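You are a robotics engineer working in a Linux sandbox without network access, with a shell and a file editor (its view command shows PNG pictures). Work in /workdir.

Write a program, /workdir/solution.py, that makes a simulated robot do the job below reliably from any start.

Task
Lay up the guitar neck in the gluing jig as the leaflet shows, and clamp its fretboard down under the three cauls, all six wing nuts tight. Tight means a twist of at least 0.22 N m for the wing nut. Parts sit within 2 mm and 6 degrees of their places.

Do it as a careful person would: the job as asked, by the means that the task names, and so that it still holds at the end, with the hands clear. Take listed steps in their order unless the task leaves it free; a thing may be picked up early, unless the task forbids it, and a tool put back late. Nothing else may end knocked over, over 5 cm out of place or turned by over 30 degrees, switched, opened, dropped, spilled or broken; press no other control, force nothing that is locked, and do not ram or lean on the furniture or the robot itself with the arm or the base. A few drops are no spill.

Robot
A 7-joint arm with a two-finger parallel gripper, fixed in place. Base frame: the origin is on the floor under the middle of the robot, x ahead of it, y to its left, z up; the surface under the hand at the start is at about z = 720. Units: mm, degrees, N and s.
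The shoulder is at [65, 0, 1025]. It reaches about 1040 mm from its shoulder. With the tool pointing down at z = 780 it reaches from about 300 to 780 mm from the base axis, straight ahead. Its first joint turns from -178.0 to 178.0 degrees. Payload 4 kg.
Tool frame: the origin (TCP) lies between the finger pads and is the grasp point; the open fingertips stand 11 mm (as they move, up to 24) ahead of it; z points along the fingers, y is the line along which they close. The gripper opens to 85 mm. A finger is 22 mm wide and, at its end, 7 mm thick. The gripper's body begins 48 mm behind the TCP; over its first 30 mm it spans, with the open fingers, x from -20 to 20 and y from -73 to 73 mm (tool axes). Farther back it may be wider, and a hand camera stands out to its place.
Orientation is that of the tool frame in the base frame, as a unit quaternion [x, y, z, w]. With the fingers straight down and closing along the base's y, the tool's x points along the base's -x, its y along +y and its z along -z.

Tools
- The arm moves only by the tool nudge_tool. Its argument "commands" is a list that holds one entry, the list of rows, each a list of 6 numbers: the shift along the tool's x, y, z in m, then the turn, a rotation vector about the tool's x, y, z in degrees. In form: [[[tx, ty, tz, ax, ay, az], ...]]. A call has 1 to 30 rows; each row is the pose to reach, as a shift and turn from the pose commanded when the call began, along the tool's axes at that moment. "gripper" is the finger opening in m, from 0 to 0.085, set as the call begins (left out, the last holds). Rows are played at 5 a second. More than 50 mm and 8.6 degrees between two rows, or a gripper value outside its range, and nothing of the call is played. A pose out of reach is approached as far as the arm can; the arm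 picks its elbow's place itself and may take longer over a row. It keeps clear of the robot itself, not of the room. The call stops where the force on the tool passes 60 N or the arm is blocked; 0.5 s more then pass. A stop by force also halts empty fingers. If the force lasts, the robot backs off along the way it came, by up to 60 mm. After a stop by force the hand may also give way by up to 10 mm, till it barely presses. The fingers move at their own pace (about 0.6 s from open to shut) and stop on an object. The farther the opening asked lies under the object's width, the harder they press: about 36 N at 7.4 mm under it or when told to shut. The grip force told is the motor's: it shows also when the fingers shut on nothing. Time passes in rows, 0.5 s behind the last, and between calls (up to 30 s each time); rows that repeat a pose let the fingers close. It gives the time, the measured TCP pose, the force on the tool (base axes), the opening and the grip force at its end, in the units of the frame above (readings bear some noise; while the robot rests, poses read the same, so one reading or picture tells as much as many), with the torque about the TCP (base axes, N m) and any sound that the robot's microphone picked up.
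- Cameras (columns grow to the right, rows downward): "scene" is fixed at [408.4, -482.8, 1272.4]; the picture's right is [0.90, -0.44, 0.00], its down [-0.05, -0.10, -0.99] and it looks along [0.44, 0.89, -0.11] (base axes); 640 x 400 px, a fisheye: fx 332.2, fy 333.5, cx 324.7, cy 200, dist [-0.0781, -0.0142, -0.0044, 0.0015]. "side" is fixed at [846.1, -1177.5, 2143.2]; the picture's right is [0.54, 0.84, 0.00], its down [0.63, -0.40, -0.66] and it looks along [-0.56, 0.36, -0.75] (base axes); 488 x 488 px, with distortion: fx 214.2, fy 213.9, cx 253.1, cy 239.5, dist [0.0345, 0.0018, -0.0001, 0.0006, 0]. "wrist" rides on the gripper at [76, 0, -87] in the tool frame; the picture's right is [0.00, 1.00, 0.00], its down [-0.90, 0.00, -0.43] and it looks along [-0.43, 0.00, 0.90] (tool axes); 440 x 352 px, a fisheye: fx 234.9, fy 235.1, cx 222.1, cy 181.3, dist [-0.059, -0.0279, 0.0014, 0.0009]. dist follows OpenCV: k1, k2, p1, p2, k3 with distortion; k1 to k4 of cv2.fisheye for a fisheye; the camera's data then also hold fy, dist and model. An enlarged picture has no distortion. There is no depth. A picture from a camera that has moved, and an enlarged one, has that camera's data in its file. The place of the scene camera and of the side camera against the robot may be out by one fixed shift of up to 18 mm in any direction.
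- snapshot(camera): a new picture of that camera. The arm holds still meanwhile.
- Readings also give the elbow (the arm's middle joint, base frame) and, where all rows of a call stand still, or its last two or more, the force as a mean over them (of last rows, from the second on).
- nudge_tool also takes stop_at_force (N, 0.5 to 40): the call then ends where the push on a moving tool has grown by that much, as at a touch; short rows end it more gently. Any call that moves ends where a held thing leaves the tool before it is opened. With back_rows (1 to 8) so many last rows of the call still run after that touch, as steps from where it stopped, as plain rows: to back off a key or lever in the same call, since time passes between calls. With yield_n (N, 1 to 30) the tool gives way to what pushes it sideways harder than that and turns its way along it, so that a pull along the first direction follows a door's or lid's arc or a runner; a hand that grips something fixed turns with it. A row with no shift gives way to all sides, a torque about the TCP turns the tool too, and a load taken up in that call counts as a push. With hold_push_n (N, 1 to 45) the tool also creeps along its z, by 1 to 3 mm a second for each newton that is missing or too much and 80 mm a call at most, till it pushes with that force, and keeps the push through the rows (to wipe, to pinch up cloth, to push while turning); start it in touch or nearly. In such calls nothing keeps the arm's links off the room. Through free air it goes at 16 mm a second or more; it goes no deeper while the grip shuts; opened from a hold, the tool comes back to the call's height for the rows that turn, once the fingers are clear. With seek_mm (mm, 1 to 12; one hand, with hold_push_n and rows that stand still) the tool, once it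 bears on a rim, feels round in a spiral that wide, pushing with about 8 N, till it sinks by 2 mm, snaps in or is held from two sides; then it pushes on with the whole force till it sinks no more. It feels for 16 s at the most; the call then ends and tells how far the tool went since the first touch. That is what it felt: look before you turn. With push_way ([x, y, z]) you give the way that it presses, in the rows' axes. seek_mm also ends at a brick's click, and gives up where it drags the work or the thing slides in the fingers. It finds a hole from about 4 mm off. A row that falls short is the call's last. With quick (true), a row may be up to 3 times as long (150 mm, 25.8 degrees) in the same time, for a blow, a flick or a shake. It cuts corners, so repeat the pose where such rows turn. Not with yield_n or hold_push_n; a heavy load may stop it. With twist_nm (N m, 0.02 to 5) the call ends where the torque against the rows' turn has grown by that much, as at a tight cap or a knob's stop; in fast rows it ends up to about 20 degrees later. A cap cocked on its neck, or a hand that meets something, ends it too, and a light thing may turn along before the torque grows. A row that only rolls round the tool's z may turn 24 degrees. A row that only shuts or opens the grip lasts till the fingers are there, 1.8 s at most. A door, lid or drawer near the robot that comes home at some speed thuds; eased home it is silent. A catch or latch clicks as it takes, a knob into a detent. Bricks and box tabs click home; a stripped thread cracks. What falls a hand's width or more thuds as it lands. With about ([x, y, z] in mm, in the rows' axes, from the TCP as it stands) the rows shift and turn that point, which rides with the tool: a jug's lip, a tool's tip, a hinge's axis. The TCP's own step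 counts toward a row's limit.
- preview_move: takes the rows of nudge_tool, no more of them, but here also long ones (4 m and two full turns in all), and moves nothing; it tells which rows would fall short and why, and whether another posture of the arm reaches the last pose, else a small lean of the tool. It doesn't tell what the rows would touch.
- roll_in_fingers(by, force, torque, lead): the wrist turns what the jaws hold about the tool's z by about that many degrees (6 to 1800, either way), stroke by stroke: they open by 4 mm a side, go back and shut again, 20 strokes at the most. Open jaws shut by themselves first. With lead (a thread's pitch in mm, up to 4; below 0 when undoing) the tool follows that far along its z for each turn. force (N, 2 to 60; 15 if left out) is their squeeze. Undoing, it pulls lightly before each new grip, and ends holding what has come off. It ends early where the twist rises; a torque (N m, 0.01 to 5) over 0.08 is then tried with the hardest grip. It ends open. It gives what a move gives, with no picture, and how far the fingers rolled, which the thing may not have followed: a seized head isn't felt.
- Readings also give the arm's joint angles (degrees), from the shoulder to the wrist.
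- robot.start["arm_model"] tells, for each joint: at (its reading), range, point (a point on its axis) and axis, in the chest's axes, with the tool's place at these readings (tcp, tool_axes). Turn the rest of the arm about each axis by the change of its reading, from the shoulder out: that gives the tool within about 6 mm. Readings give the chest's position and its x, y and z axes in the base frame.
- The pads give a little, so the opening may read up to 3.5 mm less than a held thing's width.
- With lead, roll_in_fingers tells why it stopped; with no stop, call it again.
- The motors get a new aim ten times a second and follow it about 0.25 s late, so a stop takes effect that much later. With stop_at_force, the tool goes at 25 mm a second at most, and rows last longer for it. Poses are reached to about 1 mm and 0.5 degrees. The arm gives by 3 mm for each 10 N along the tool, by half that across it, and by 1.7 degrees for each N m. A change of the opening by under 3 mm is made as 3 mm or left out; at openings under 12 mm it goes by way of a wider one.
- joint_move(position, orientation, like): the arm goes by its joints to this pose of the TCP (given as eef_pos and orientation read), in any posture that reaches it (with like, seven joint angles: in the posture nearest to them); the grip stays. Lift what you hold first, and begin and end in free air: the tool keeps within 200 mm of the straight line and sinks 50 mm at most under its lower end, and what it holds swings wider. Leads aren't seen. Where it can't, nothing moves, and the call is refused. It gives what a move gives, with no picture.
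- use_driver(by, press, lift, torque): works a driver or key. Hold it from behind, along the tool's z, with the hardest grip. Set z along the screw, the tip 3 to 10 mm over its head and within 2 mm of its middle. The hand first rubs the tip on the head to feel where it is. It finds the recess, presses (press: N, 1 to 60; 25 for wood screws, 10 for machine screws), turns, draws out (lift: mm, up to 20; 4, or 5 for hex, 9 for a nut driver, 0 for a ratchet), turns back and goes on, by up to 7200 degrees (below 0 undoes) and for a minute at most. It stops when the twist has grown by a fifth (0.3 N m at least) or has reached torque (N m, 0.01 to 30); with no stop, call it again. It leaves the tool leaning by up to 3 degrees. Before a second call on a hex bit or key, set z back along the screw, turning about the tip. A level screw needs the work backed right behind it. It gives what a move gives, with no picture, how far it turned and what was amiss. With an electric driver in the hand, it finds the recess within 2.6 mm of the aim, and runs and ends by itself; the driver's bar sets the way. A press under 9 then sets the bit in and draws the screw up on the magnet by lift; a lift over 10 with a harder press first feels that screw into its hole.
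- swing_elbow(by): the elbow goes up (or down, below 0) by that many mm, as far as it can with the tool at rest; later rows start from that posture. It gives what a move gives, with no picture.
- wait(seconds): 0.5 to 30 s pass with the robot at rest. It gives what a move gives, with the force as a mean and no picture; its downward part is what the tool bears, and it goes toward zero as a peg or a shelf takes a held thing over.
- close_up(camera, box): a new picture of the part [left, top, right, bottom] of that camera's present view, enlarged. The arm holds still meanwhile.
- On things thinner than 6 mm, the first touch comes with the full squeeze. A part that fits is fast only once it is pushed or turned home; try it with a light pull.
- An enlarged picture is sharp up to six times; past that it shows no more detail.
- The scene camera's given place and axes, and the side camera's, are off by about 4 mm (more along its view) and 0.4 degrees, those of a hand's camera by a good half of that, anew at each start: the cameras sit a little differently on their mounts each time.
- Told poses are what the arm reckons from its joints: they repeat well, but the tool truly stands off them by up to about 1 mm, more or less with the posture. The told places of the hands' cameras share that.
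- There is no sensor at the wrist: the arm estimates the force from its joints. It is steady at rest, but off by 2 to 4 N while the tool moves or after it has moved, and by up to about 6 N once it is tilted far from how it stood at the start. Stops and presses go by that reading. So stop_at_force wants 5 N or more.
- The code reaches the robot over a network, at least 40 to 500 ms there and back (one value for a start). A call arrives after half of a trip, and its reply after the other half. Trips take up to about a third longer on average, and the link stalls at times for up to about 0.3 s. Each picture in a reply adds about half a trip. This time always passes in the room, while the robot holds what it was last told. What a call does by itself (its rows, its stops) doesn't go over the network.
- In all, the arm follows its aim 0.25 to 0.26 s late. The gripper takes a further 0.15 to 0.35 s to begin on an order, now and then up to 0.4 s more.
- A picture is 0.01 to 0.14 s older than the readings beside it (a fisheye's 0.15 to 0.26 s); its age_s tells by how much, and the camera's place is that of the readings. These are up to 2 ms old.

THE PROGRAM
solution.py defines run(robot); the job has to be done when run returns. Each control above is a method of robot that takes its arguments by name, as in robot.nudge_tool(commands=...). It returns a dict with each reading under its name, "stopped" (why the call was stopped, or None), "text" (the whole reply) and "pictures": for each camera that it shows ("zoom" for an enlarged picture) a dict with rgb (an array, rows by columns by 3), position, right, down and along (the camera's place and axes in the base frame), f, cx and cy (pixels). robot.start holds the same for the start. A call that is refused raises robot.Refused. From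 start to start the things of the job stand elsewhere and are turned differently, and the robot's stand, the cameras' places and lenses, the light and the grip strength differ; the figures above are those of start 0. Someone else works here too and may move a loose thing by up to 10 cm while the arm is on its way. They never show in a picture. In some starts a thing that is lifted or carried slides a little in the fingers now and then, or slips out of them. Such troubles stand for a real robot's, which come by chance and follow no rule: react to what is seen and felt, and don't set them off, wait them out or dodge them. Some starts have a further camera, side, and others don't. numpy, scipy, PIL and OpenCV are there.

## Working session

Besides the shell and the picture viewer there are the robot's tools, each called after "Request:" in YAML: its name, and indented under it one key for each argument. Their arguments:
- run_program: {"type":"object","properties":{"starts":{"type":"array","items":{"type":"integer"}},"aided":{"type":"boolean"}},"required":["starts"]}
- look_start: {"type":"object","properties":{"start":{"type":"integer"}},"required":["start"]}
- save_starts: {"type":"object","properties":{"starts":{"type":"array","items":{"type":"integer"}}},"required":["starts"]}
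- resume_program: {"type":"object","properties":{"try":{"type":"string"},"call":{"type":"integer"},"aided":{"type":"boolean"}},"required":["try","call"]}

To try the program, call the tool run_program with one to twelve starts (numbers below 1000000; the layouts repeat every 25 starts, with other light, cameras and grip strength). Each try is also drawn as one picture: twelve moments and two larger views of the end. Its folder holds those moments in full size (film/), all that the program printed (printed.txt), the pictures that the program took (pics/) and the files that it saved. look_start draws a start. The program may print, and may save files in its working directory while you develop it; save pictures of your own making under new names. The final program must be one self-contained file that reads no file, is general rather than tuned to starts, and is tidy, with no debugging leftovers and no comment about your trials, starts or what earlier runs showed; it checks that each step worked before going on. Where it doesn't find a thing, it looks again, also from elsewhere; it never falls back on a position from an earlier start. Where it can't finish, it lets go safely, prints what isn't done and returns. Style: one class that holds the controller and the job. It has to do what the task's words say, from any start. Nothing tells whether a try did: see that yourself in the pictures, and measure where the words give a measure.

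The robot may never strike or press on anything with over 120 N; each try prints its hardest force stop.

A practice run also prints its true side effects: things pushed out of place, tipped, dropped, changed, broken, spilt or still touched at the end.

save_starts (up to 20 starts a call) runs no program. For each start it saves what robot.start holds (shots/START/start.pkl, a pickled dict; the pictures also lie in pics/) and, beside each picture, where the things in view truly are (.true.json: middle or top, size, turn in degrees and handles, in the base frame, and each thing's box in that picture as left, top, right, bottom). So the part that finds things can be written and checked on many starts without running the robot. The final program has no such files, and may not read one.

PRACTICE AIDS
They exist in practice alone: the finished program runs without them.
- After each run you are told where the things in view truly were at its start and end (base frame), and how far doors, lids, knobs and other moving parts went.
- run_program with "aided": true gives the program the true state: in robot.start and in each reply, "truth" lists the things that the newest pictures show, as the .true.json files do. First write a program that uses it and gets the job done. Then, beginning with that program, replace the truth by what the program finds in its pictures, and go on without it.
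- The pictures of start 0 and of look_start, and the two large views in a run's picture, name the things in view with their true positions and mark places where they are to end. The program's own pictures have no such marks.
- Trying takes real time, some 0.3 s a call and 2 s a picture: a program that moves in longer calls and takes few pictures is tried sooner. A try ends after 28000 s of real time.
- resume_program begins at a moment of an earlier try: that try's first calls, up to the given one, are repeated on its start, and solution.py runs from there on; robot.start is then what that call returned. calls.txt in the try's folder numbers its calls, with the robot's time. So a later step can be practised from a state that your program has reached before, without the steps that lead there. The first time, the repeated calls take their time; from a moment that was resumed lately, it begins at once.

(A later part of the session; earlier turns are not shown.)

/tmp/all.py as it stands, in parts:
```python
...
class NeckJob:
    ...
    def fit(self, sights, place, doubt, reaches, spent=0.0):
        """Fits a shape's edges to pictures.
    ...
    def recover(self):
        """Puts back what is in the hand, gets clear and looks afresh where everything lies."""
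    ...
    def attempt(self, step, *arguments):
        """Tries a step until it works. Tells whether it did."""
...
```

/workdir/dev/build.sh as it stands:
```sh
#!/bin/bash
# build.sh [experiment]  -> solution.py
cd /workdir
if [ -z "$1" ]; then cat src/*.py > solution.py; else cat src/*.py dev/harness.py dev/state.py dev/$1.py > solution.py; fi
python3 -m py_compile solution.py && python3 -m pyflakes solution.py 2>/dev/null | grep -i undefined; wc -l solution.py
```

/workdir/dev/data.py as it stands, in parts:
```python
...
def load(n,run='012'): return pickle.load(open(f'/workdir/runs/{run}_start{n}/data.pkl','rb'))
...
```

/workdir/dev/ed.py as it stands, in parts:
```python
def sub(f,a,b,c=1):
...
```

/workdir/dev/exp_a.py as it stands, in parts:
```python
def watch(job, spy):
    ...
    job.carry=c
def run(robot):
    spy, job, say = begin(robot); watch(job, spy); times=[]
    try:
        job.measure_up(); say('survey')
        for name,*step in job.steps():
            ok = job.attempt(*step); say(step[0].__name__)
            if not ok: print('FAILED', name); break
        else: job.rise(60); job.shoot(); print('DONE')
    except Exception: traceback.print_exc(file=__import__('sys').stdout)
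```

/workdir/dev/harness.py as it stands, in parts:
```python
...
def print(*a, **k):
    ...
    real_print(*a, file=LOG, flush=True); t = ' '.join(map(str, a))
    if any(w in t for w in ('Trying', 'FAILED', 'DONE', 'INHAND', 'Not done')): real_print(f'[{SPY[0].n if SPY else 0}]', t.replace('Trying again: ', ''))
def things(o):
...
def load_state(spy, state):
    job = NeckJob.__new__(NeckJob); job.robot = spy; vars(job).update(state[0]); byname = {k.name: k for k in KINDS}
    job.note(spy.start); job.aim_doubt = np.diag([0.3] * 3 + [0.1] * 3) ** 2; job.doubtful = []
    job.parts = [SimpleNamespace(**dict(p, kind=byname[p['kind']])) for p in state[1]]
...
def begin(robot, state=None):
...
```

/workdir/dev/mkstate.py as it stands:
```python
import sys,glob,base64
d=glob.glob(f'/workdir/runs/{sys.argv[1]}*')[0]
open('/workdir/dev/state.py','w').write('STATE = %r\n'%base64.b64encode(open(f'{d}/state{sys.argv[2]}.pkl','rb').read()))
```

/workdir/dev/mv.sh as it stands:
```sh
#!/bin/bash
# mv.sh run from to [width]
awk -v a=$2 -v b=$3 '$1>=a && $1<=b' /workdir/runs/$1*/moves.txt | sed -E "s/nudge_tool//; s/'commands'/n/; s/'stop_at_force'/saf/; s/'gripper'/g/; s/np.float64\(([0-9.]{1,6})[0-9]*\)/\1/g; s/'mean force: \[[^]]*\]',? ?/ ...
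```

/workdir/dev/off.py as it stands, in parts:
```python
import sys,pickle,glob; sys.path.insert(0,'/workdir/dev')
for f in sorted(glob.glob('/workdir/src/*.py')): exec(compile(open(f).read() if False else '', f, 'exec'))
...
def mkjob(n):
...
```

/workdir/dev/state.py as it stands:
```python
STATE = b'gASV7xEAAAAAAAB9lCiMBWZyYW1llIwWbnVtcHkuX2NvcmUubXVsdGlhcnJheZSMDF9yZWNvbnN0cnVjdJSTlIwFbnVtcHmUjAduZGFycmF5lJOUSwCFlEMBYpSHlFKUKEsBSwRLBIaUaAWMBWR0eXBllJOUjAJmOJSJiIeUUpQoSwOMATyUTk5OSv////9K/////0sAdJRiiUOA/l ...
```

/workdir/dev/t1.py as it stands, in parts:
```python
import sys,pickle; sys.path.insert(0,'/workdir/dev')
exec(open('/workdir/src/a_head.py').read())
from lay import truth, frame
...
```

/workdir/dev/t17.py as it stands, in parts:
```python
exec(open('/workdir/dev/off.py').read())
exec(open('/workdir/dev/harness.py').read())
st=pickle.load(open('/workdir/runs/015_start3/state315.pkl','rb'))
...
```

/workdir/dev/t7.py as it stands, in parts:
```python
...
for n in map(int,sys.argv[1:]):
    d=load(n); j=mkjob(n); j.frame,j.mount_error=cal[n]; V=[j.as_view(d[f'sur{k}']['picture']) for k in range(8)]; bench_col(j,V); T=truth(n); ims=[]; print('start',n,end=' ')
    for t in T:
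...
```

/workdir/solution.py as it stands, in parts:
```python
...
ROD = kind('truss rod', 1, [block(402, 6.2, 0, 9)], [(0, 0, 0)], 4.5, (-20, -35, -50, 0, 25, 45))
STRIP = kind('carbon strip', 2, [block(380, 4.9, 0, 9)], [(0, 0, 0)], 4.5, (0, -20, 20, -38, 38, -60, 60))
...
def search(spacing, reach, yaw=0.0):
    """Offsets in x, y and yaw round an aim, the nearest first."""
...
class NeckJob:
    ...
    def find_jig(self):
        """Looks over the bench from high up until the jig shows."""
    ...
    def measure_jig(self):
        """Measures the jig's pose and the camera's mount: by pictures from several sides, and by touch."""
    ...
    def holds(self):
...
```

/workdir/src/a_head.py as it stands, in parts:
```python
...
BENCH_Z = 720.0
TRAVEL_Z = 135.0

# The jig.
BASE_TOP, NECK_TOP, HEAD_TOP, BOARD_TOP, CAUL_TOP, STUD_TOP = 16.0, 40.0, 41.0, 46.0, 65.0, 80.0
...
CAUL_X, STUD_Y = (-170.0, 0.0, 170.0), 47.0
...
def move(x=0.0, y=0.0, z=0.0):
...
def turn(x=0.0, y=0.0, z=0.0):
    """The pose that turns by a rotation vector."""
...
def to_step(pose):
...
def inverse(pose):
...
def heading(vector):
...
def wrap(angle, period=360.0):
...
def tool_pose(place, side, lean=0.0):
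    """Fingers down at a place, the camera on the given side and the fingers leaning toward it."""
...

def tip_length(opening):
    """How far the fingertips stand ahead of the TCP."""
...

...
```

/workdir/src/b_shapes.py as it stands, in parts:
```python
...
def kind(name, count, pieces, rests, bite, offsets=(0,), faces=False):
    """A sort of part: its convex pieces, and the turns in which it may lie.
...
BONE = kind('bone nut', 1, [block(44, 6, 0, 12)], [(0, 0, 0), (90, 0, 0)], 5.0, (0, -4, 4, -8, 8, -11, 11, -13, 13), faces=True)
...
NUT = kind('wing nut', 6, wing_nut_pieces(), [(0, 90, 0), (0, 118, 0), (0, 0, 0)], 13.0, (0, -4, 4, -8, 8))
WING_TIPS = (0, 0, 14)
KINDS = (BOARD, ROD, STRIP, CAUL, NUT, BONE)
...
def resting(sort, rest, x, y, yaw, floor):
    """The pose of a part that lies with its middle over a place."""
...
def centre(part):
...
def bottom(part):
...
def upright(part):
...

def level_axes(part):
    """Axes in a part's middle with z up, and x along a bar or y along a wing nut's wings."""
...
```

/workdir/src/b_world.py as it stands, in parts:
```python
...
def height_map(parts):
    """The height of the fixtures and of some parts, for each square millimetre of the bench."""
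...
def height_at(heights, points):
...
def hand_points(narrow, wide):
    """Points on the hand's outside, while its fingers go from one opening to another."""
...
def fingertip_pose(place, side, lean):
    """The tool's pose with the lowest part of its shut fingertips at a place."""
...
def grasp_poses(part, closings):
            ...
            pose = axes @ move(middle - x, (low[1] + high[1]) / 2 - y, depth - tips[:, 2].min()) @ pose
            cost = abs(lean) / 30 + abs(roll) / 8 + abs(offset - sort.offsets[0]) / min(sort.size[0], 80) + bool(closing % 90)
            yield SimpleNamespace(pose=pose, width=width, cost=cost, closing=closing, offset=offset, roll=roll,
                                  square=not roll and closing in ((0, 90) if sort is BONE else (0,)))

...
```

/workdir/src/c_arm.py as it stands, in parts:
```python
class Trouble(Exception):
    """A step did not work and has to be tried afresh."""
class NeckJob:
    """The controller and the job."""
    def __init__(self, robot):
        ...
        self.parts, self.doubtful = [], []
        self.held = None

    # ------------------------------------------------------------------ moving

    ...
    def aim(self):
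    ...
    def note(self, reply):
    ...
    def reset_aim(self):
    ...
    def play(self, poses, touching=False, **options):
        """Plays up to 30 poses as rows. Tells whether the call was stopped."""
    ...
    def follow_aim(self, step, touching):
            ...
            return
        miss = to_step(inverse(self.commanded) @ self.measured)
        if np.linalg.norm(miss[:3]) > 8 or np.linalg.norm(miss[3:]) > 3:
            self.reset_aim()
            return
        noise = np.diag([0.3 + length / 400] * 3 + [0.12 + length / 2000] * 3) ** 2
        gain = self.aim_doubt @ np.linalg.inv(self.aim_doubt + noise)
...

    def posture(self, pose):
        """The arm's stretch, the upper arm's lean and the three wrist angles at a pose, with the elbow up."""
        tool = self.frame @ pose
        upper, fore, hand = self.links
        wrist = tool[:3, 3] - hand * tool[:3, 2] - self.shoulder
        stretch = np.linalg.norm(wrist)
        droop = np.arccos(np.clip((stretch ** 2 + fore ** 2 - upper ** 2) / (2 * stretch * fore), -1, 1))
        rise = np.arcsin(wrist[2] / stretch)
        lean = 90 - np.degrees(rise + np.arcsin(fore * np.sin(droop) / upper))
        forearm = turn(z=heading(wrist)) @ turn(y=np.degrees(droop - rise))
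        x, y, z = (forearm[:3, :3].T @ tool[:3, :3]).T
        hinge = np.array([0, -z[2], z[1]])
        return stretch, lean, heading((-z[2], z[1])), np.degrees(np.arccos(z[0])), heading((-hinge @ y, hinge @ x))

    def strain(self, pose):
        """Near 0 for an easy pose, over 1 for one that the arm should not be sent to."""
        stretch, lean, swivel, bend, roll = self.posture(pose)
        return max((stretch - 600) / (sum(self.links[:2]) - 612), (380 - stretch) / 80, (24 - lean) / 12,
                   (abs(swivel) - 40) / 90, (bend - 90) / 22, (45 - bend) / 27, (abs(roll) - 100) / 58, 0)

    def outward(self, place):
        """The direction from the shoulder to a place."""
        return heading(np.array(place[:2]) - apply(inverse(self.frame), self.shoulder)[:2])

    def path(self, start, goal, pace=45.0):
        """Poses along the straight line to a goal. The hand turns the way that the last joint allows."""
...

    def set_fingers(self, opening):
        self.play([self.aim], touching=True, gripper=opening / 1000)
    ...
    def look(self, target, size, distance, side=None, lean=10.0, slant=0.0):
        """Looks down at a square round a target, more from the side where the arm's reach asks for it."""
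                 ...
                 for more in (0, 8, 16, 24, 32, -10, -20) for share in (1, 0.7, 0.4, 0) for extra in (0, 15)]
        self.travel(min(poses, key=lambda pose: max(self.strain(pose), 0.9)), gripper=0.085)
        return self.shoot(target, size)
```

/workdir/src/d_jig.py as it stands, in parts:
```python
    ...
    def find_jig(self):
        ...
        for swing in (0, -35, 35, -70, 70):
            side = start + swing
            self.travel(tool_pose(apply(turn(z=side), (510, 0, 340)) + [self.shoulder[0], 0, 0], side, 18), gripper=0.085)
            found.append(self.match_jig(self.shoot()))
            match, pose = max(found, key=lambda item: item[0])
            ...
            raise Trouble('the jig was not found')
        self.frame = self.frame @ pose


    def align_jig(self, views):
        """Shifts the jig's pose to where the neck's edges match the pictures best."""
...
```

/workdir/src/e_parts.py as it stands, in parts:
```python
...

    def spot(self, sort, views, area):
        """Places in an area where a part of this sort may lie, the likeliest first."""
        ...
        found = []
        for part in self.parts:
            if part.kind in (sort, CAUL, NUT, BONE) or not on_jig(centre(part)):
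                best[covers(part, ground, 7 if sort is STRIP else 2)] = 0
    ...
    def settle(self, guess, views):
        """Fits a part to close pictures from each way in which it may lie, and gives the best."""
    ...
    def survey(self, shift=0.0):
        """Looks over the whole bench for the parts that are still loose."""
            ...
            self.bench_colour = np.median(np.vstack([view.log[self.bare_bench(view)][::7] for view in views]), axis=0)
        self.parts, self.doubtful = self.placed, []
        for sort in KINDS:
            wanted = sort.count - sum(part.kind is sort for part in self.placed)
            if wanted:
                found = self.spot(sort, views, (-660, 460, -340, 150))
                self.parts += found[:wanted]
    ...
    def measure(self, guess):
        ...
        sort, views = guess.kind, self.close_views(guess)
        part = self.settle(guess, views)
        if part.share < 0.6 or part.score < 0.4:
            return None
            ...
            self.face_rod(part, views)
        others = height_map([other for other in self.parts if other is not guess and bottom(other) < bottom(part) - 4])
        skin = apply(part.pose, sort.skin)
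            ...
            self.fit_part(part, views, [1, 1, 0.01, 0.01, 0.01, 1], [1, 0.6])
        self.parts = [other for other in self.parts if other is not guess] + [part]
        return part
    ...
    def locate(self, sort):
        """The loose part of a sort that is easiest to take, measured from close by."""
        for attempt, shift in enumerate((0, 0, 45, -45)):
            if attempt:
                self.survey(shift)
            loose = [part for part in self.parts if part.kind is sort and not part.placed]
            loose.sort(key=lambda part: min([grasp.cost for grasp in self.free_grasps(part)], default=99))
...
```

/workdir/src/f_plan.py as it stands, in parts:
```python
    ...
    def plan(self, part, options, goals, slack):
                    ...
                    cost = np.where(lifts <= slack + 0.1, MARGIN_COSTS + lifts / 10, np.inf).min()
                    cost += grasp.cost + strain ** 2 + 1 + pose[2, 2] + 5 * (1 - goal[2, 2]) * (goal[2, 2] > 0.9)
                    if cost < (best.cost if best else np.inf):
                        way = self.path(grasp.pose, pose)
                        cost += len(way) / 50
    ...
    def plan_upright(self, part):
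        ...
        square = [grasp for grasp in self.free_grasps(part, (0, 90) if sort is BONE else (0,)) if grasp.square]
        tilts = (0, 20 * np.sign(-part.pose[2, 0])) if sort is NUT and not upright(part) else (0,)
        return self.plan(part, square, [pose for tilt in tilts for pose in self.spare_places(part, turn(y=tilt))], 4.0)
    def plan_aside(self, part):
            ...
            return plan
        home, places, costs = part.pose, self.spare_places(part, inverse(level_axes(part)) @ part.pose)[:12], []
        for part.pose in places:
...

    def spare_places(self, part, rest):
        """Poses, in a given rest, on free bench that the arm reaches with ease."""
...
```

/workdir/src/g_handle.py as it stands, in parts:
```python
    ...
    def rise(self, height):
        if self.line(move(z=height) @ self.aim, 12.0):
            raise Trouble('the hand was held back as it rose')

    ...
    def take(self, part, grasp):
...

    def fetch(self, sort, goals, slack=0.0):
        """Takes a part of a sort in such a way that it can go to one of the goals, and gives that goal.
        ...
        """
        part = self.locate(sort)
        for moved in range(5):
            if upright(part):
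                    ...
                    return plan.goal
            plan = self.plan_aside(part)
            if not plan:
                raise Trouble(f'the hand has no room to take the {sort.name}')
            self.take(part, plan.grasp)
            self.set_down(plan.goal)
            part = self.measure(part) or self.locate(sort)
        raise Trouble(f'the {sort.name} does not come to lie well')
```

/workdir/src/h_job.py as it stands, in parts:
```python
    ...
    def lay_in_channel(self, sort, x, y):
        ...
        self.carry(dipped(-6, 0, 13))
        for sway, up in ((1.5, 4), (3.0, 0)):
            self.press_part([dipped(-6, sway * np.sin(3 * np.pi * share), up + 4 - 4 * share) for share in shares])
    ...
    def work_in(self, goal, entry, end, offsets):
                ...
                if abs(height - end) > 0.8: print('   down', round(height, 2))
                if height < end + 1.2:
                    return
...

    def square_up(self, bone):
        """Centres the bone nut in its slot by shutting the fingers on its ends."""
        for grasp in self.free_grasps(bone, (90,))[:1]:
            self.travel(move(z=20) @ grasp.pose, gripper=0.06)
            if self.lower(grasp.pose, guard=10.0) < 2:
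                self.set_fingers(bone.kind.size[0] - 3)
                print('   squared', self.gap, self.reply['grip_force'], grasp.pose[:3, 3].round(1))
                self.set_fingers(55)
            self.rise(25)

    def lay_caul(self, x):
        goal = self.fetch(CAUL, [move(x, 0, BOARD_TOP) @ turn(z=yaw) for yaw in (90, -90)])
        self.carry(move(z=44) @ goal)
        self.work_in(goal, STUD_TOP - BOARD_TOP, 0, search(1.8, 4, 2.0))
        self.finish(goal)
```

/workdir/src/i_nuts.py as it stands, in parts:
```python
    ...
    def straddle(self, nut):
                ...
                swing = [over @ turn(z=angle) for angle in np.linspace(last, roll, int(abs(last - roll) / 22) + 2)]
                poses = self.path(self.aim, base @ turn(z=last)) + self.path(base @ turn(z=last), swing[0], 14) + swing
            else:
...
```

```bash
cd /workdir; cp -r src /tmp/src_024; cat > /tmp/e1.py <<'E'
import sys; sys.path.insert(0,'/workdir/dev')
from ed import *
sub('a_head.py','''def tip_length(opening):''','''def path(start, goal, pace=45.0):
    """Evenly spaced poses from a start to a goal, each within one row of the last."""
    shift, swing = goal[:3, 3] - start[:3, 3], to_step(inverse(start) @ goal)[3:]
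    count = int(np.ceil(max(np.linalg.norm(shift) / pace, np.linalg.norm(swing) / 8, 1) - 0.03))
    return [move(*shift * share) @ start @ turn(*swing * share) for share in np.arange(1, count + 1) / count]


def apart(pose, other):
    """The distance and the angle between two poses."""
    return np.linalg.norm(to_step(inverse(pose) @ other).reshape(2, 3), axis=1)


def tip_length(opening):''')
between('c_arm.py','    def posture(self, pose):','    def outward(','''    def posture(self, pose):
        """The arm at a pose, with its elbow up.

        Gives its stretch, the upper arm's lean, the forearm's heading and pitch, and the wrist's swivel, bend and roll.
        """
        tool = self.frame @ pose
        upper, fore, hand = self.links
        wrist = tool[:3, 3] - hand * tool[:3, 2] - self.shoulder
        stretch = np.linalg.norm(wrist)
        droop = np.arccos(np.clip((stretch ** 2 + fore ** 2 - upper ** 2) / (2 * stretch * fore), -1, 1))
        rise = np.arcsin(wrist[2] / stretch)
        lean, pitch = 90 - np.degrees(rise + np.arcsin(fore * np.sin(droop) / upper)), np.degrees(droop - rise)
        x, y, z = ((turn(z=heading(wrist)) @ turn(y=pitch)).T @ tool)[:3, :3].T
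        hinge = np.array([0, -z[2], z[1]])
        return np.array([stretch, lean, heading(wrist), pitch,
                         heading(hinge[1:]), np.degrees(np.arccos(z[0])), heading((-hinge @ y, hinge @ x))])

    def strain(self, pose):
        """Near 0 for an easy pose, over 1 for one that the arm should not be sent to."""
        stretch, lean, _, _, swivel, bend, roll = self.posture(pose)
        return max((stretch - 600) / (sum(self.links[:2]) - 612), (380 - stretch) / 80, (24 - lean) / 12,
                   (abs(swivel) - 40) / 80, (bend - 90) / 22, (48 - bend) / 28, (abs(roll) - 100) / 58, 0)

''')
between('c_arm.py','    def path(self, start','    def set_fingers(','''    def way(self, start, goal, pace):
        """Poses along the straight line to a goal, over which the wrist's joints turn evenly."""
        first, last = (self.posture(pose)[2:] for pose in (start, goal))
        last[0] = first[0] + wrap(last[0] - first[0])

        def between(share):
            side, pitch, swivel, bend, roll = first + (last - first) * share
            pose = inverse(self.frame) @ turn(z=side) @ turn(y=pitch) @ turn(x=swivel) @ turn(y=bend + 90) @ turn(z=180 - roll)
            pose[:3, 3] = (start + (goal - start) * share)[:3, 3]
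            return pose

        probes = [between(share) for share in np.linspace(0, 1, 7)]
        count = int(6 * max((apart(a, b) / (pace, 7.9)).max() for a, b in zip(probes, probes[1:]))) + 1
        return [between(share) for share in np.linspace(0, 1, count + 1)]

    def run_rows(self, poses, **options):
        """Plays any number of poses. Tells whether a call was stopped."""
        for first in range(0, len(poses), 30):
            chunk = poses[first:first + 30]
            joint = path(self.aim, chunk[0])[:-1] if first else []
            if joint and self.play(joint, **options) or self.play(chunk, **options):
                return True
        return False

    def line(self, goal, pace=45.0, rest=1, **options):
        """Moves straight to a goal. Tells whether the move was stopped."""
        return self.run_rows(path(self.aim, goal, pace) + [goal] * rest, **options)

    def safe_lifts(self, poses):
        """How far the hand has to be raised at some poses to be safely over everything, and its part too."""
        heights = height_map([part for part in self.parts if not self.held or part is not self.held.part])
        heights = np.maximum(heights, cv2.dilate(np.clip(heights, 16, 100), np.ones((41, 41))))
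        points = hand_points(0, 85)
        if self.held:
            width = round(self.held.width)
            points = np.vstack([hand_points(width, width), apply(self.held.grip, self.held.part.kind.skin)])
        return np.array([max((height_at(heights, swept) + 10 - swept[:, 2]).max(), 0)
                         for swept in (apply(pose, points) for pose in poses)])

    def travel(self, goal, **options):
        """Goes to a goal over everything on the bench. A part is carried low, so that it cannot fall far."""
        pace, stops = 26.0 if self.held else 45.0, []
        if (apart(self.aim, move(z=self.aim[2, 3] - goal[2, 3]) @ goal) > (15, 10)).any():
            self.unwind()
            stops = self.way(self.aim, goal, pace)
            heights = np.array([pose[2, 3] for pose in stops])
            levels = np.maximum(heights + self.safe_lifts(stops), 0 if self.held else TRAVEL_Z)
            levels = np.maximum(levels, ndimage.maximum_filter1d(np.where(levels > heights, levels, 0), 3))
            stops = [move(z=lift) @ pose for pose, lift in zip(stops, levels - heights)]
        poses = [pose for a, b in zip([self.aim] + stops, stops + [goal]) for pose in path(a, b, pace)]
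        if self.run_rows(poses + [goal], **options):
            raise Trouble('the arm was stopped on its way')
        if abs(self.reply['joint angles'][2]) > 40:
            self.note(self.robot.swing_elbow(by=200))
        for _ in range(3):
            if (apart(self.tool, goal) > (1.5, 0.7)).any():
                self.line(goal, rest=2)
        if (apart(self.tool, goal) > (4, 2)).any():
            raise Trouble('the arm did not reach its goal')

    def lookout(self, side):
        """A pose high over the bench, in a direction from the shoulder."""
        x, y, _ = apply(inverse(self.frame), self.shoulder) + apply(turn(z=side), (510, 0, 0))
        return tool_pose((x, y, 340), side, 18)

    def unwind(self):
        """Turns a wrist back that has flipped over, for it would soon meet the ends of its joints."""
        if self.reply['joint angles'][5] < 0 and not self.held:
            self.line(move(z=max(220 - self.aim[2, 3], 0)) @ self.aim)
            pose = self.lookout(self.outward((0, 0)))
            _, lean, side, pitch, _, bend, _ = self.posture(pose)
            pose = self.frame @ pose
            self.note(self.robot.joint_move(position=list(pose[:3, 3]), like=[side, lean, 0, 90 + pitch - lean, 0, bend, 0],
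                                            orientation=list(Rotation.from_matrix(pose[:3, :3]).as_quat())))
            self.reset_aim()

''')
sub('c_arm.py','''        self.travel(min(poses, key=lambda pose: max(self.strain(pose), 0.9)), gripper=0.085)
''','''        lifts = self.safe_lifts(poses)
        poses = [move(z=lift) @ pose for pose, lift in zip(poses, lifts)]
        costs = np.maximum([self.strain(pose) for pose in poses], 0.85) + np.maximum(lifts - 25, 0) / 200
        self.travel(poses[costs.argmin()], gripper=0.085)
''')
sub('c_arm.py','''        miss = to_step(inverse(self.commanded) @ self.measured)
        if np.linalg.norm(miss[:3]) > 8 or np.linalg.norm(miss[3:]) > 3:
            self.reset_aim()
            return
''','''        if (apart(self.commanded, self.measured) > (8, 3)).any():
            self.reset_aim()
            return
        miss = to_step(inverse(self.commanded) @ self.measured)
''')
sub('d_jig.py','''            side = start + swing
            self.travel(tool_pose(apply(turn(z=side), (510, 0, 340)) + [self.shoulder[0], 0, 0], side, 18), gripper=0.085)
''','''            self.travel(self.lookout(start + swing), gripper=0.085)
''')
sub('d_jig.py','''        self.frame = self.frame @ pose


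''','''        self.frame = self.frame @ pose

''')
sub('f_plan.py','way = self.path(grasp.pose, pose)','way = self.way(grasp.pose, pose, 45.0)')
sub('f_plan.py','(goal[2, 2] > 0.9)','(goal[2, 2] > 0.8)')
sub('f_plan.py','''tilts = (0, 20 * np.sign(-part.pose[2, 0])) if''','''tilts = (0, 20, 30) if''')
between('f_plan.py','        home, places, costs = part.pose','    def spare_places','''        rests = [inverse(level_axes(part)) @ part.pose]
        if sort is NUT and not upright(part):
            rests.insert(0, ON_WING_TIPS)
        options = self.free_grasps(part, range(0, 180, 15) if sort in (NUT, BONE) else (0,))
        home, places, costs = part.pose, self.spare_places(part, rests[0])[:12], []
        for part.pose in places:
            onward = self.plan_upright(part)
            costs.append(onward.cost if onward else 99)
        part.pose = home
        places = [pose for pose, cost in zip(places, costs) if cost < min(costs) + 0.7]
        for rest in rests:
            goals = [resting(sort, rest, *apply(pose, sort.middle)[:2], heading((pose @ inverse(rests[0]))[:3, 0]), 0) for pose in places]
            other = self.plan(part, options, goals, 4.0)
            if other and (not plan or other.cost + 1.5 < plan.cost):
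                return other
        return plan

''')
sub('b_shapes.py','WING_TIPS = (0, 0, 14)','WING_TIPS, ON_WING_TIPS = (0, 0, 14), NUT.rests[1]')
s=open('/workdir/src/i_nuts.py').read().replace('self.path(','path('); open('/workdir/src/i_nuts.py','w').write(s)
sub('g_handle.py','''        if self.line(move(z=height) @ self.aim, 12.0):
            raise''','''        goal = move(z=height) @ self.aim
        if self.line(goal, 12.0) and ('left the tool' not in self.reply['stopped'] or self.line(goal, 12.0)):
            raise''')
sub('g_handle.py','''            plan = self.plan_aside(part)
            if not plan:
                raise Trouble(f'the hand has no room to take the {sort.name}')
            self.take(part, plan.grasp)
            self.set_down(plan.goal)
''','''            if sort is NUT and rolled(part) and not pressed:
                self.press_flat(part)
                pressed = True
            else:
                plan, pressed = self.plan_aside(part), False
                if not plan:
                    raise Trouble(f'the hand has no room to take the {sort.name}')
                self.take(part, plan.grasp)
                self.set_down(plan.goal)
''')
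sub('g_handle.py','''        part = self.locate(sort)
        for moved in range(5):''','''        part, pressed = self.locate(sort), False
        for moved in range(7):''')
sub('g_handle.py','''    def fetch(self''','''    def press_flat(self, nut):
        """Presses down the raised wing of a nut that has rolled over, so that it lies on both its wing tips."""
        x, y, z = max(apply(nut.pose, [(0, -19, 20.5), (0, 19, 20.5)]), key=lambda tip: tip[2])
        self.feel(x, y, z, z - bottom(nut) - 2.5)

    def fetch(self''')
sub('b_shapes.py','''def level_axes(part):''','''def rolled(nut):
    return abs(nut.pose[2, 1]) > 0.14 and not upright(nut)


def level_axes(part):''')
sub('b_world.py','''+ bool(closing % 90)
''','''+ bool(closing % 90)
            cost += 2 * (lying_nut and not closing and rolled(part))
''')
# local second look
sub('e_parts.py','def spot(self, sort, views, area):','def spot(self, sort, views, area, known):')
sub('e_parts.py','''        for part in self.parts:
            if part.kind in (sort''','''        for part in known:
            if part.kind in (sort''')
sub('e_parts.py','(-660, 460, -340, 150))','(-660, 460, -340, 150), self.parts)')
sub('e_parts.py','''        part = self.settle(guess, views)
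        if part.share < 0.6''','''        known = [other for other in self.parts if other is not guess]
        part = self.settle(guess, views)
        if part.share < 0.85 and sort.size[0] < 200:
            area = np.repeat(centre(guess)[:2], 2) + np.array([-1, 1, -1, 1]) * (sort.size[0] / 2 + 40)
            fits = [part] + [self.settle(other, views) for other in self.spot(sort, views, area, known)[:1]]
            part = max(fits, key=lambda fit: fit.score + fit.share)
        if part.share < 0.6''')
sub('e_parts.py','[other for other in self.parts if other is not guess and bottom(other)','[other for other in known if bottom(other)')
sub('e_parts.py','self.parts = [other for other in self.parts if other is not guess] + [part]','self.parts = known + [part]')
between('h_job.py','    def square_up(','    def lay_caul','''    def square_up(self, bone):
        """Brings the bone nut's ends flush with the fretboard's sides, by shutting the fingers on both."""
        place = (centre(bone)[0] - 2, 0, HEAD_TOP + 1.3 - tip_length(0) + tip_length(44))
        poses = [fingertip_pose(place, side, lean) for lean in (0, 10, -10, 20, -20) for side in (0, 180)]
        pose = min(poses, key=lambda pose: max(self.working_strain(pose), 0.8))
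        self.travel(move(z=20) @ pose, gripper=0.068)
        if self.lower(pose, guard=10.0) < 1.5:
            self.set_fingers(41)
        flush = abs(self.gap - 44) < 1.5 and abs(self.tool[2, 3] - pose[2, 3]) < 2
        print('   squared', self.gap, self.reply['grip_force'], (self.tool - pose)[:3, 3].round(1))
        self.set_fingers(self.gap + 10)
        self.rise(25)
        if not flush:
            bone.placed = False
            raise Trouble('the bone nut does not stand flush with the fretboard')

''')
sub('j_work.py','range(5)','range(8)')
E
python3 /tmp/e1.py; cat > dev/t20.py <<'E'
from off import *
import time
cal=pickle.load(open('/workdir/dev/cal.pkl','rb'))
for n in (0,1,3,7,8):
  j=mkjob(n); j.frame,j.mount_error=cal[n]
  for rest,xy in ((turn(y=90),(-480,-200)),(turn(y=90),(-320,-270)),(turn(y=118),(-75,-170))):
    out=[]; t0=time.time()
    for yaw in range(0,360,30):
        p=SimpleNamespace(kind=NUT,pose=resting(NUT,rest,*xy,yaw,0),placed=False); j.parts=[p]
        pl=j.plan_upright(p)
        if pl:
            q=pl.goal@inverse(p.pose)@pl.grasp.pose
            w=j.way(pl.grasp.pose,q,26); assert apart(w[0],pl.grasp.pose).max()<1e-3 and apart(w[-1],q).max()<1e-3
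            out.append(f'{pl.cost:.1f}:{np.degrees(np.arccos(-pl.grasp.pose[2,2])):.0f}>{np.degrees(np.arccos(-q[2,2])):.0f}')
        else: out.append('-')
    print(n,round(j.outward(xy)),' '.join(out),round(time.time()-t0))
E
cd dev; python3 t20.py
```

```text
0 141 1.9:10>50 1.9:10>50 2.0:10>50 2.4:10>50 2.6:0>60 2.7:0>60 2.5:10>50 2.1:10>50 1.9:10>50 1.9:10>50 2.0:10>50 2.0:10>50 17
0 135 2.8:0>60 2.2:20>50 2.1:10>50 2.5:10>60 2.6:10>60 2.6:10>60 2.6:10>50 2.1:10>50 2.3:20>50 2.9:10>50 - - 22
0 100 4.0:40>58 3.9:30>58 - 3.9:30>58 4.2:30>58 4.0:30>58 4.0:30>58 4.2:40>58 4.9:30>58 - - 4.5:30>58 8
1 137 1.9:10>50 2.0:20>50 2.4:10>50 2.6:0>60 2.7:0>60 2.7:0>60 2.7:0>60 2.4:10>50 2.1:20>50 2.0:10>50 1.9:10>50 1.9:10>50 17
1 130 2.4:0>60 2.0:20>50 2.1:10>50 2.3:10>60 2.3:10>60 2.4:10>60 2.4:10>50 2.0:10>50 2.2:10>50 2.6:10>50 - 3.2:10>50 24
1 99 3.7:30>58 3.6:30>58 - 3.8:30>58 4.1:30>58 3.7:30>58 3.8:30>58 3.9:40>58 4.6:30>58 - - 4.2:40>58 9
3 147 2.0:20>50 2.1:20>50 2.7:10>50 3.2:0>60 3.3:0>60 3.4:0>60 3.4:0>60 3.3:0>60 2.6:10>50 2.1:20>50 2.1:10>50 2.0:10>50 16
3 144 2.5:10>50 2.1:10>50 1.9:10>50 2.3:10>50 2.5:10>60 2.6:10>60 2.7:10>60 2.1:10>50 2.0:10>50 2.3:10>50 2.6:10>50 2.7:10>50 20
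3 114 4.1:40>58 3.9:30>58 - 3.9:30>58 4.1:30>58 3.9:30>58 4.0:30>58 4.1:30>58 4.5:40>58 - - 5.0:30>58 7
7 120 2.6:10>50 2.2:10>50 2.3:10>50 2.5:10>60 2.5:10>60 2.4:10>60 2.3:10>50 2.2:10>50 2.6:20>50 3.1:0>60 - 3.2:0>60 18
7 103 2.8:40>30 2.7:30>30 2.7:30>30 2.6:20>50 2.6:20>50 2.7:30>40 2.7:40>30 3.0:20>50 - - - - 15
7 68 3.9:30>58 3.9:30>58 - 3.8:30>58 4.0:30>58 3.8:30>58 4.0:40>58 4.8:30>58 - - 4.5:40>58 4.0:30>58 8
8 145 1.9:10>50 1.9:20>50 2.3:10>50 2.7:10>50 2.8:0>60 2.9:0>60 2.8:10>50 2.5:10>50 2.2:10>50 2.0:20>50 1.9:10>50 1.9:10>50 18
8 140 2.7:10>50 2.2:20>50 2.0:10>50 2.4:10>50 2.5:10>60 2.6:10>60 2.6:10>60 2.1:10>50 2.1:20>50 2.6:10>50 - - 24
8 108 4.0:40>58 3.8:30>58 - 3.8:30>58 4.1:30>58 3.9:30>58 4.0:30>58 4.1:40>58 4.6:30>58 - - 4.7:30>58 8
```

```bash
cd /workdir; python3 dev/mkstate.py 024_start0 374; python3 - <<'E'
s=open('/workdir/dev/exp_a.py').read()
s=s.replace('''    spy, job, say = begin(robot); watch(job, spy); times=[]
    try:
''','''    if robot.start['clock'] > 0: return resumed(robot)
    spy, job, say = begin(robot); watch(job, spy); times=[]
    try:
''')
s+='''def resumed(robot):
    spy, job, say = begin(robot, STATE); job.reset_aim(); watch(job, spy)
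    try:
        job.recover(); say('recovered')
        ok = job.attempt(job.fit_nut, (0, 47)); print('DONE', ok)
    except Exception: traceback.print_exc(file=__import__('sys').stdout)
'''
open('/workdir/dev/exp_a.py','w').write(s)
E
dev/build.sh exp_a
```

```text
1634 solution.py
```

Request:
resume_program:
  try: "024_start0"
  call: 464
  aided: true

```text
start 0: the program ran to its end; ended at 1295 s after 68 calls; force stops 0; side effects: none; picture: runs/025_start0/film.png
truly, at the start (base frame, mm): truss rod middle [316.0, 358.0, 733.0], turned -45.0 degrees; carbon strip middle [340.0, 382.0, 733.0], turned -45.0 degrees; carbon strip middle [364.0, 407.0, 733.0], turned -45.0 degrees; slotted fretboard middle [277.0, 319.0, 731.0], turned -45.0 degrees; bone nut middle [574.0, 91.0, 726.0], turned -114.0 degrees; cork-faced caul middle [554.0, 14.0, 729.0], turned 42.0 degrees; cork-faced caul middle [536.0, 155.0, 729.0], turned -26.0 degrees; cork-faced caul middle [668.0, 133.0, 729.0], turned 85.0 degrees; wing nut middle [216.0, 589.0, 727.0], turned -43.0 degrees; wing nut middle [186.0, 574.0, 727.0], turned -74.0 degrees; wing nut middle [9.0, 744.0, 727.0], turned -24.0 degrees; wing nut middle [48.0, 678.0, 727.0], turned -17.0 degrees; wing nut middle [-15.0, 605.0, 727.0], turned -32.0 degrees; wing nut middle [137.0, 751.0, 727.0], turned 84.0 degrees
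truly, at the end (base frame, mm): truss rod middle [483.0, 424.0, 755.0], turned -45.0 degrees; carbon strip middle [482.0, 405.0, 755.0], turned -45.0 degrees; carbon strip middle [503.0, 424.0, 755.0], turned -45.0 degrees; slotted fretboard middle [491.0, 416.0, 763.0], turned -45.0 degrees; cork-faced caul middle [605.0, 302.0, 775.0], turned 135.0 degrees; cork-faced caul middle [485.0, 422.0, 775.0], turned -45.0 degrees; cork-faced caul middle [365.0, 542.0, 775.0], turned 135.0 degrees; wing nut middle [398.0, 575.0, 795.0], turned 172.0 degrees; wing nut middle [518.0, 455.0, 795.0], turned -170.0 degrees; wing nut middle [332.0, 508.0, 795.0], turned -8.0 degrees; leaflet middle [576.0, 630.0, 853.0], turned -41.0 degrees
truly, parts that move: tool box lid turns from 0 (shut) to 105 (open) degrees: -0 at the start, -0 to -0 on the way, -0 at the end
[68] DONE True
```

```bash
cd /workdir; cat runs/025*/log.txt | cut -c1-150; dev/mv.sh 025 1 6 250
```

```text
== recovered call 20 t=1134.9
  [24] settle wing nut at [ -73.9 -128.6   10.6] tilt 1 share 0.84 score 0.76
  [24] settle wing nut at [ -73.9 -128.6   10.6] tilt 1 share 0.84 score 0.76
   nut height 66.4 reckoned 66.4 lean 0 
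DONE True
1 1098.3  {n: 1,g: 0.048100000000000004} p [-48.0,-130.7,100.1] F [-0.6,2.6,-1.8] T [-0.34,0.23,0.03] gap 47.9 0.0 [3,55,-56,100,-153,-45,69]
2 1099.9  {n: 5} p [-47.6,-130.1,140.0] F [-2.2,-0.7,-0.3] T [0.15,-0.12,-0.35] gap 47.9 0.0 [1,52,-60,98,-155,-50,69]
3 1101.2  {n: 3} p [-48.3,-129.8,220.1] F [-1.5,0.3,0.6] T [-0.06,-0.16,-0.12] gap 47.9 0.0 [-2,47,-68,92,-158,-61,67]
4 1112.5 joint_move {'position': [425.25,361.69,1059.6],'like': [45.132,15.079,0,89.091,0,57.824,0],'orientation': [0.9119,0.3791,0.1443,np.float64(-0.06031581739477932)]} p [0.5,-84.6,340.2] F [-2.7,0.1,-1.3] T [0.01,-0.44,-0.25] gap 47.9 0.1 [42,16
5 1115.7  {n: 10,g: 0.085} p [289.0,-69.9,240.7] F [-1.9,-0.5,-1.5] T [0.17,-0.45,-0.19] gap 85.2 0.1 [14,38,2,70,-7,65,35]
```

```bash
cd /workdir; cat > src/j_work.py <<'E'

    # ------------------------------------------------------------------ the whole job

    def measure_up(self):
        self.mount_error = np.eye(4)
        self.find_jig()
        self.measure_jig()

    def steps(self):
        """The leaflet's steps, in their order."""
        steps = [('finding the jig', self.measure_up), ('the truss rod', self.lay_in_channel, ROD, 5.7, 0)]
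        steps += [('a carbon strip', self.lay_in_channel, STRIP, 10, y) for y in (14, -14)]
        steps += [('the fretboard', self.lay_board), ('the bone nut', self.stand_bone)]
        steps += [('a caul', self.lay_caul, x) for x in CAUL_X]
        for x in CAUL_X:
            steps += [('a wing nut', self.fit_nut, (x, y)) for y in (STUD_Y, -STUD_Y)]
            steps += [('tightening a pair of wing nuts', self.tighten, x)]
        return steps + [('checking a pair of wing nuts', self.tighten, x) for x in CAUL_X]

    def put_back(self):
        """Sets the part in the hand down where it came from, or failing that, right under the hand."""
        try:
            self.rise(40)
            self.set_down(self.held.home @ self.held.grip)
        except Trouble:
            if self.held:
                self.lower(move(z=-self.aim[2, 3]) @ self.aim, guard=10.0)

    def get_clear(self):
        """Empties the hand and raises it."""
        if self.held and self.holds():
            self.put_back()
        self.held = None
        if self.tool[2, 3] < TRAVEL_Z - 10:
            self.set_fingers(min(self.gap + 10, 85))
            self.rise(40)

    def attempt(self, step, *arguments):
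        """Tries a step until it works. Tells whether it did."""
        for attempt in range(ATTEMPTS):
            try:
                if attempt:
                    self.get_clear()
                step(*arguments)
                return True
            except (Trouble, self.robot.Refused) as trouble:
                print(f'Trouble: {trouble}.')
                self.surveyed = False
        return False

    def withdraw(self):
        self.get_clear()
        self.travel(self.lookout(self.outward(self.tool[:3, 3])), gripper=0.085)

    def work(self):
        steps = self.steps()
        while steps and self.attempt(*steps[0][1:]):
            steps.pop(0)
        self.attempt(self.withdraw)
        if steps:
            print('Not done: ' + ', '.join(name for name, *_ in steps) + '.')
        else:
            print('The neck is laid up, and all six wing nuts are tight.')


def run(robot):
    NeckJob(robot).work()
E
cat > /tmp/e2.py <<'E'
import sys; sys.path.insert(0,'/workdir/dev')
from ed import *
sub('a_head.py','TRAVEL_Z = 135.0\n','TRAVEL_Z = 135.0\nATTEMPTS = 8\n')
sub('c_arm.py','        self.held = None\n\n','        self.surveyed = False\n        self.held = None\n\n')
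sub('e_parts.py','''        self.parts, self.doubtful = self.placed, []
''','''        self.parts, self.doubtful, self.surveyed = self.placed, [], True
''')
sub('e_parts.py','''            if attempt:
                self.survey(shift)
''','''            if attempt or not self.surveyed:
                self.survey(shift)
''')
sub('h_job.py','if height < end + 1.2:','if height < end + max(1.2, (entry - end) / 4):')
sub('h_job.py','''search(1.8, 4, 2.0))
        self.finish(goal)''','''search(1.8, 4, 2.0))
        self.check_top(self.finish(goal), [(x, 0)], CAUL_TOP)''')
sub('h_job.py','((1.5, 4), (3.0, 0))','((1.5, 4), (3.0, 0), (3.0, -4))')
sub('/workdir/dev/harness.py',"('Trying', 'FAILED', 'DONE', 'INHAND', 'Not done')","('Trouble', 'FAILED', 'DONE', 'Not done', 'laid up')")
sub('/workdir/dev/harness.py',"t.replace('Trying again: ', '')","t.replace('Trouble: ', '')[:70]")
sub('/workdir/dev/harness.py',"job.doubtful = []","job.doubtful = []; job.surveyed = True")
s=open('/workdir/dev/exp_a.py').read()
s=s[:s.index('def run(robot)')]+'''def run(robot):
    spy, job, say = begin(robot); watch(job, spy); attempt = job.attempt
    def a(step, *args):
        ok = attempt(step, *args); say(step.__name__); return ok
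    job.attempt = a
    try:
        job.work()
        for x in (-170, 170): job.look((x, 0, 60), 260, 300)
        print('FINAL', [(t['name'][:8], apply(inverse(job.frame), t['centre']).round(1).tolist(), t['tilt']) for t in spy.truth])
    except Exception: traceback.print_exc(file=__import__('sys').stdout)
'''
open('/workdir/dev/exp_a.py','w').write(s)
E
python3 /tmp/e2.py; dev/build.sh exp_a; python3 -m pyflakes solution.py | head
```

```text
1655 solution.py
python3.13: No module named pyflakes
```

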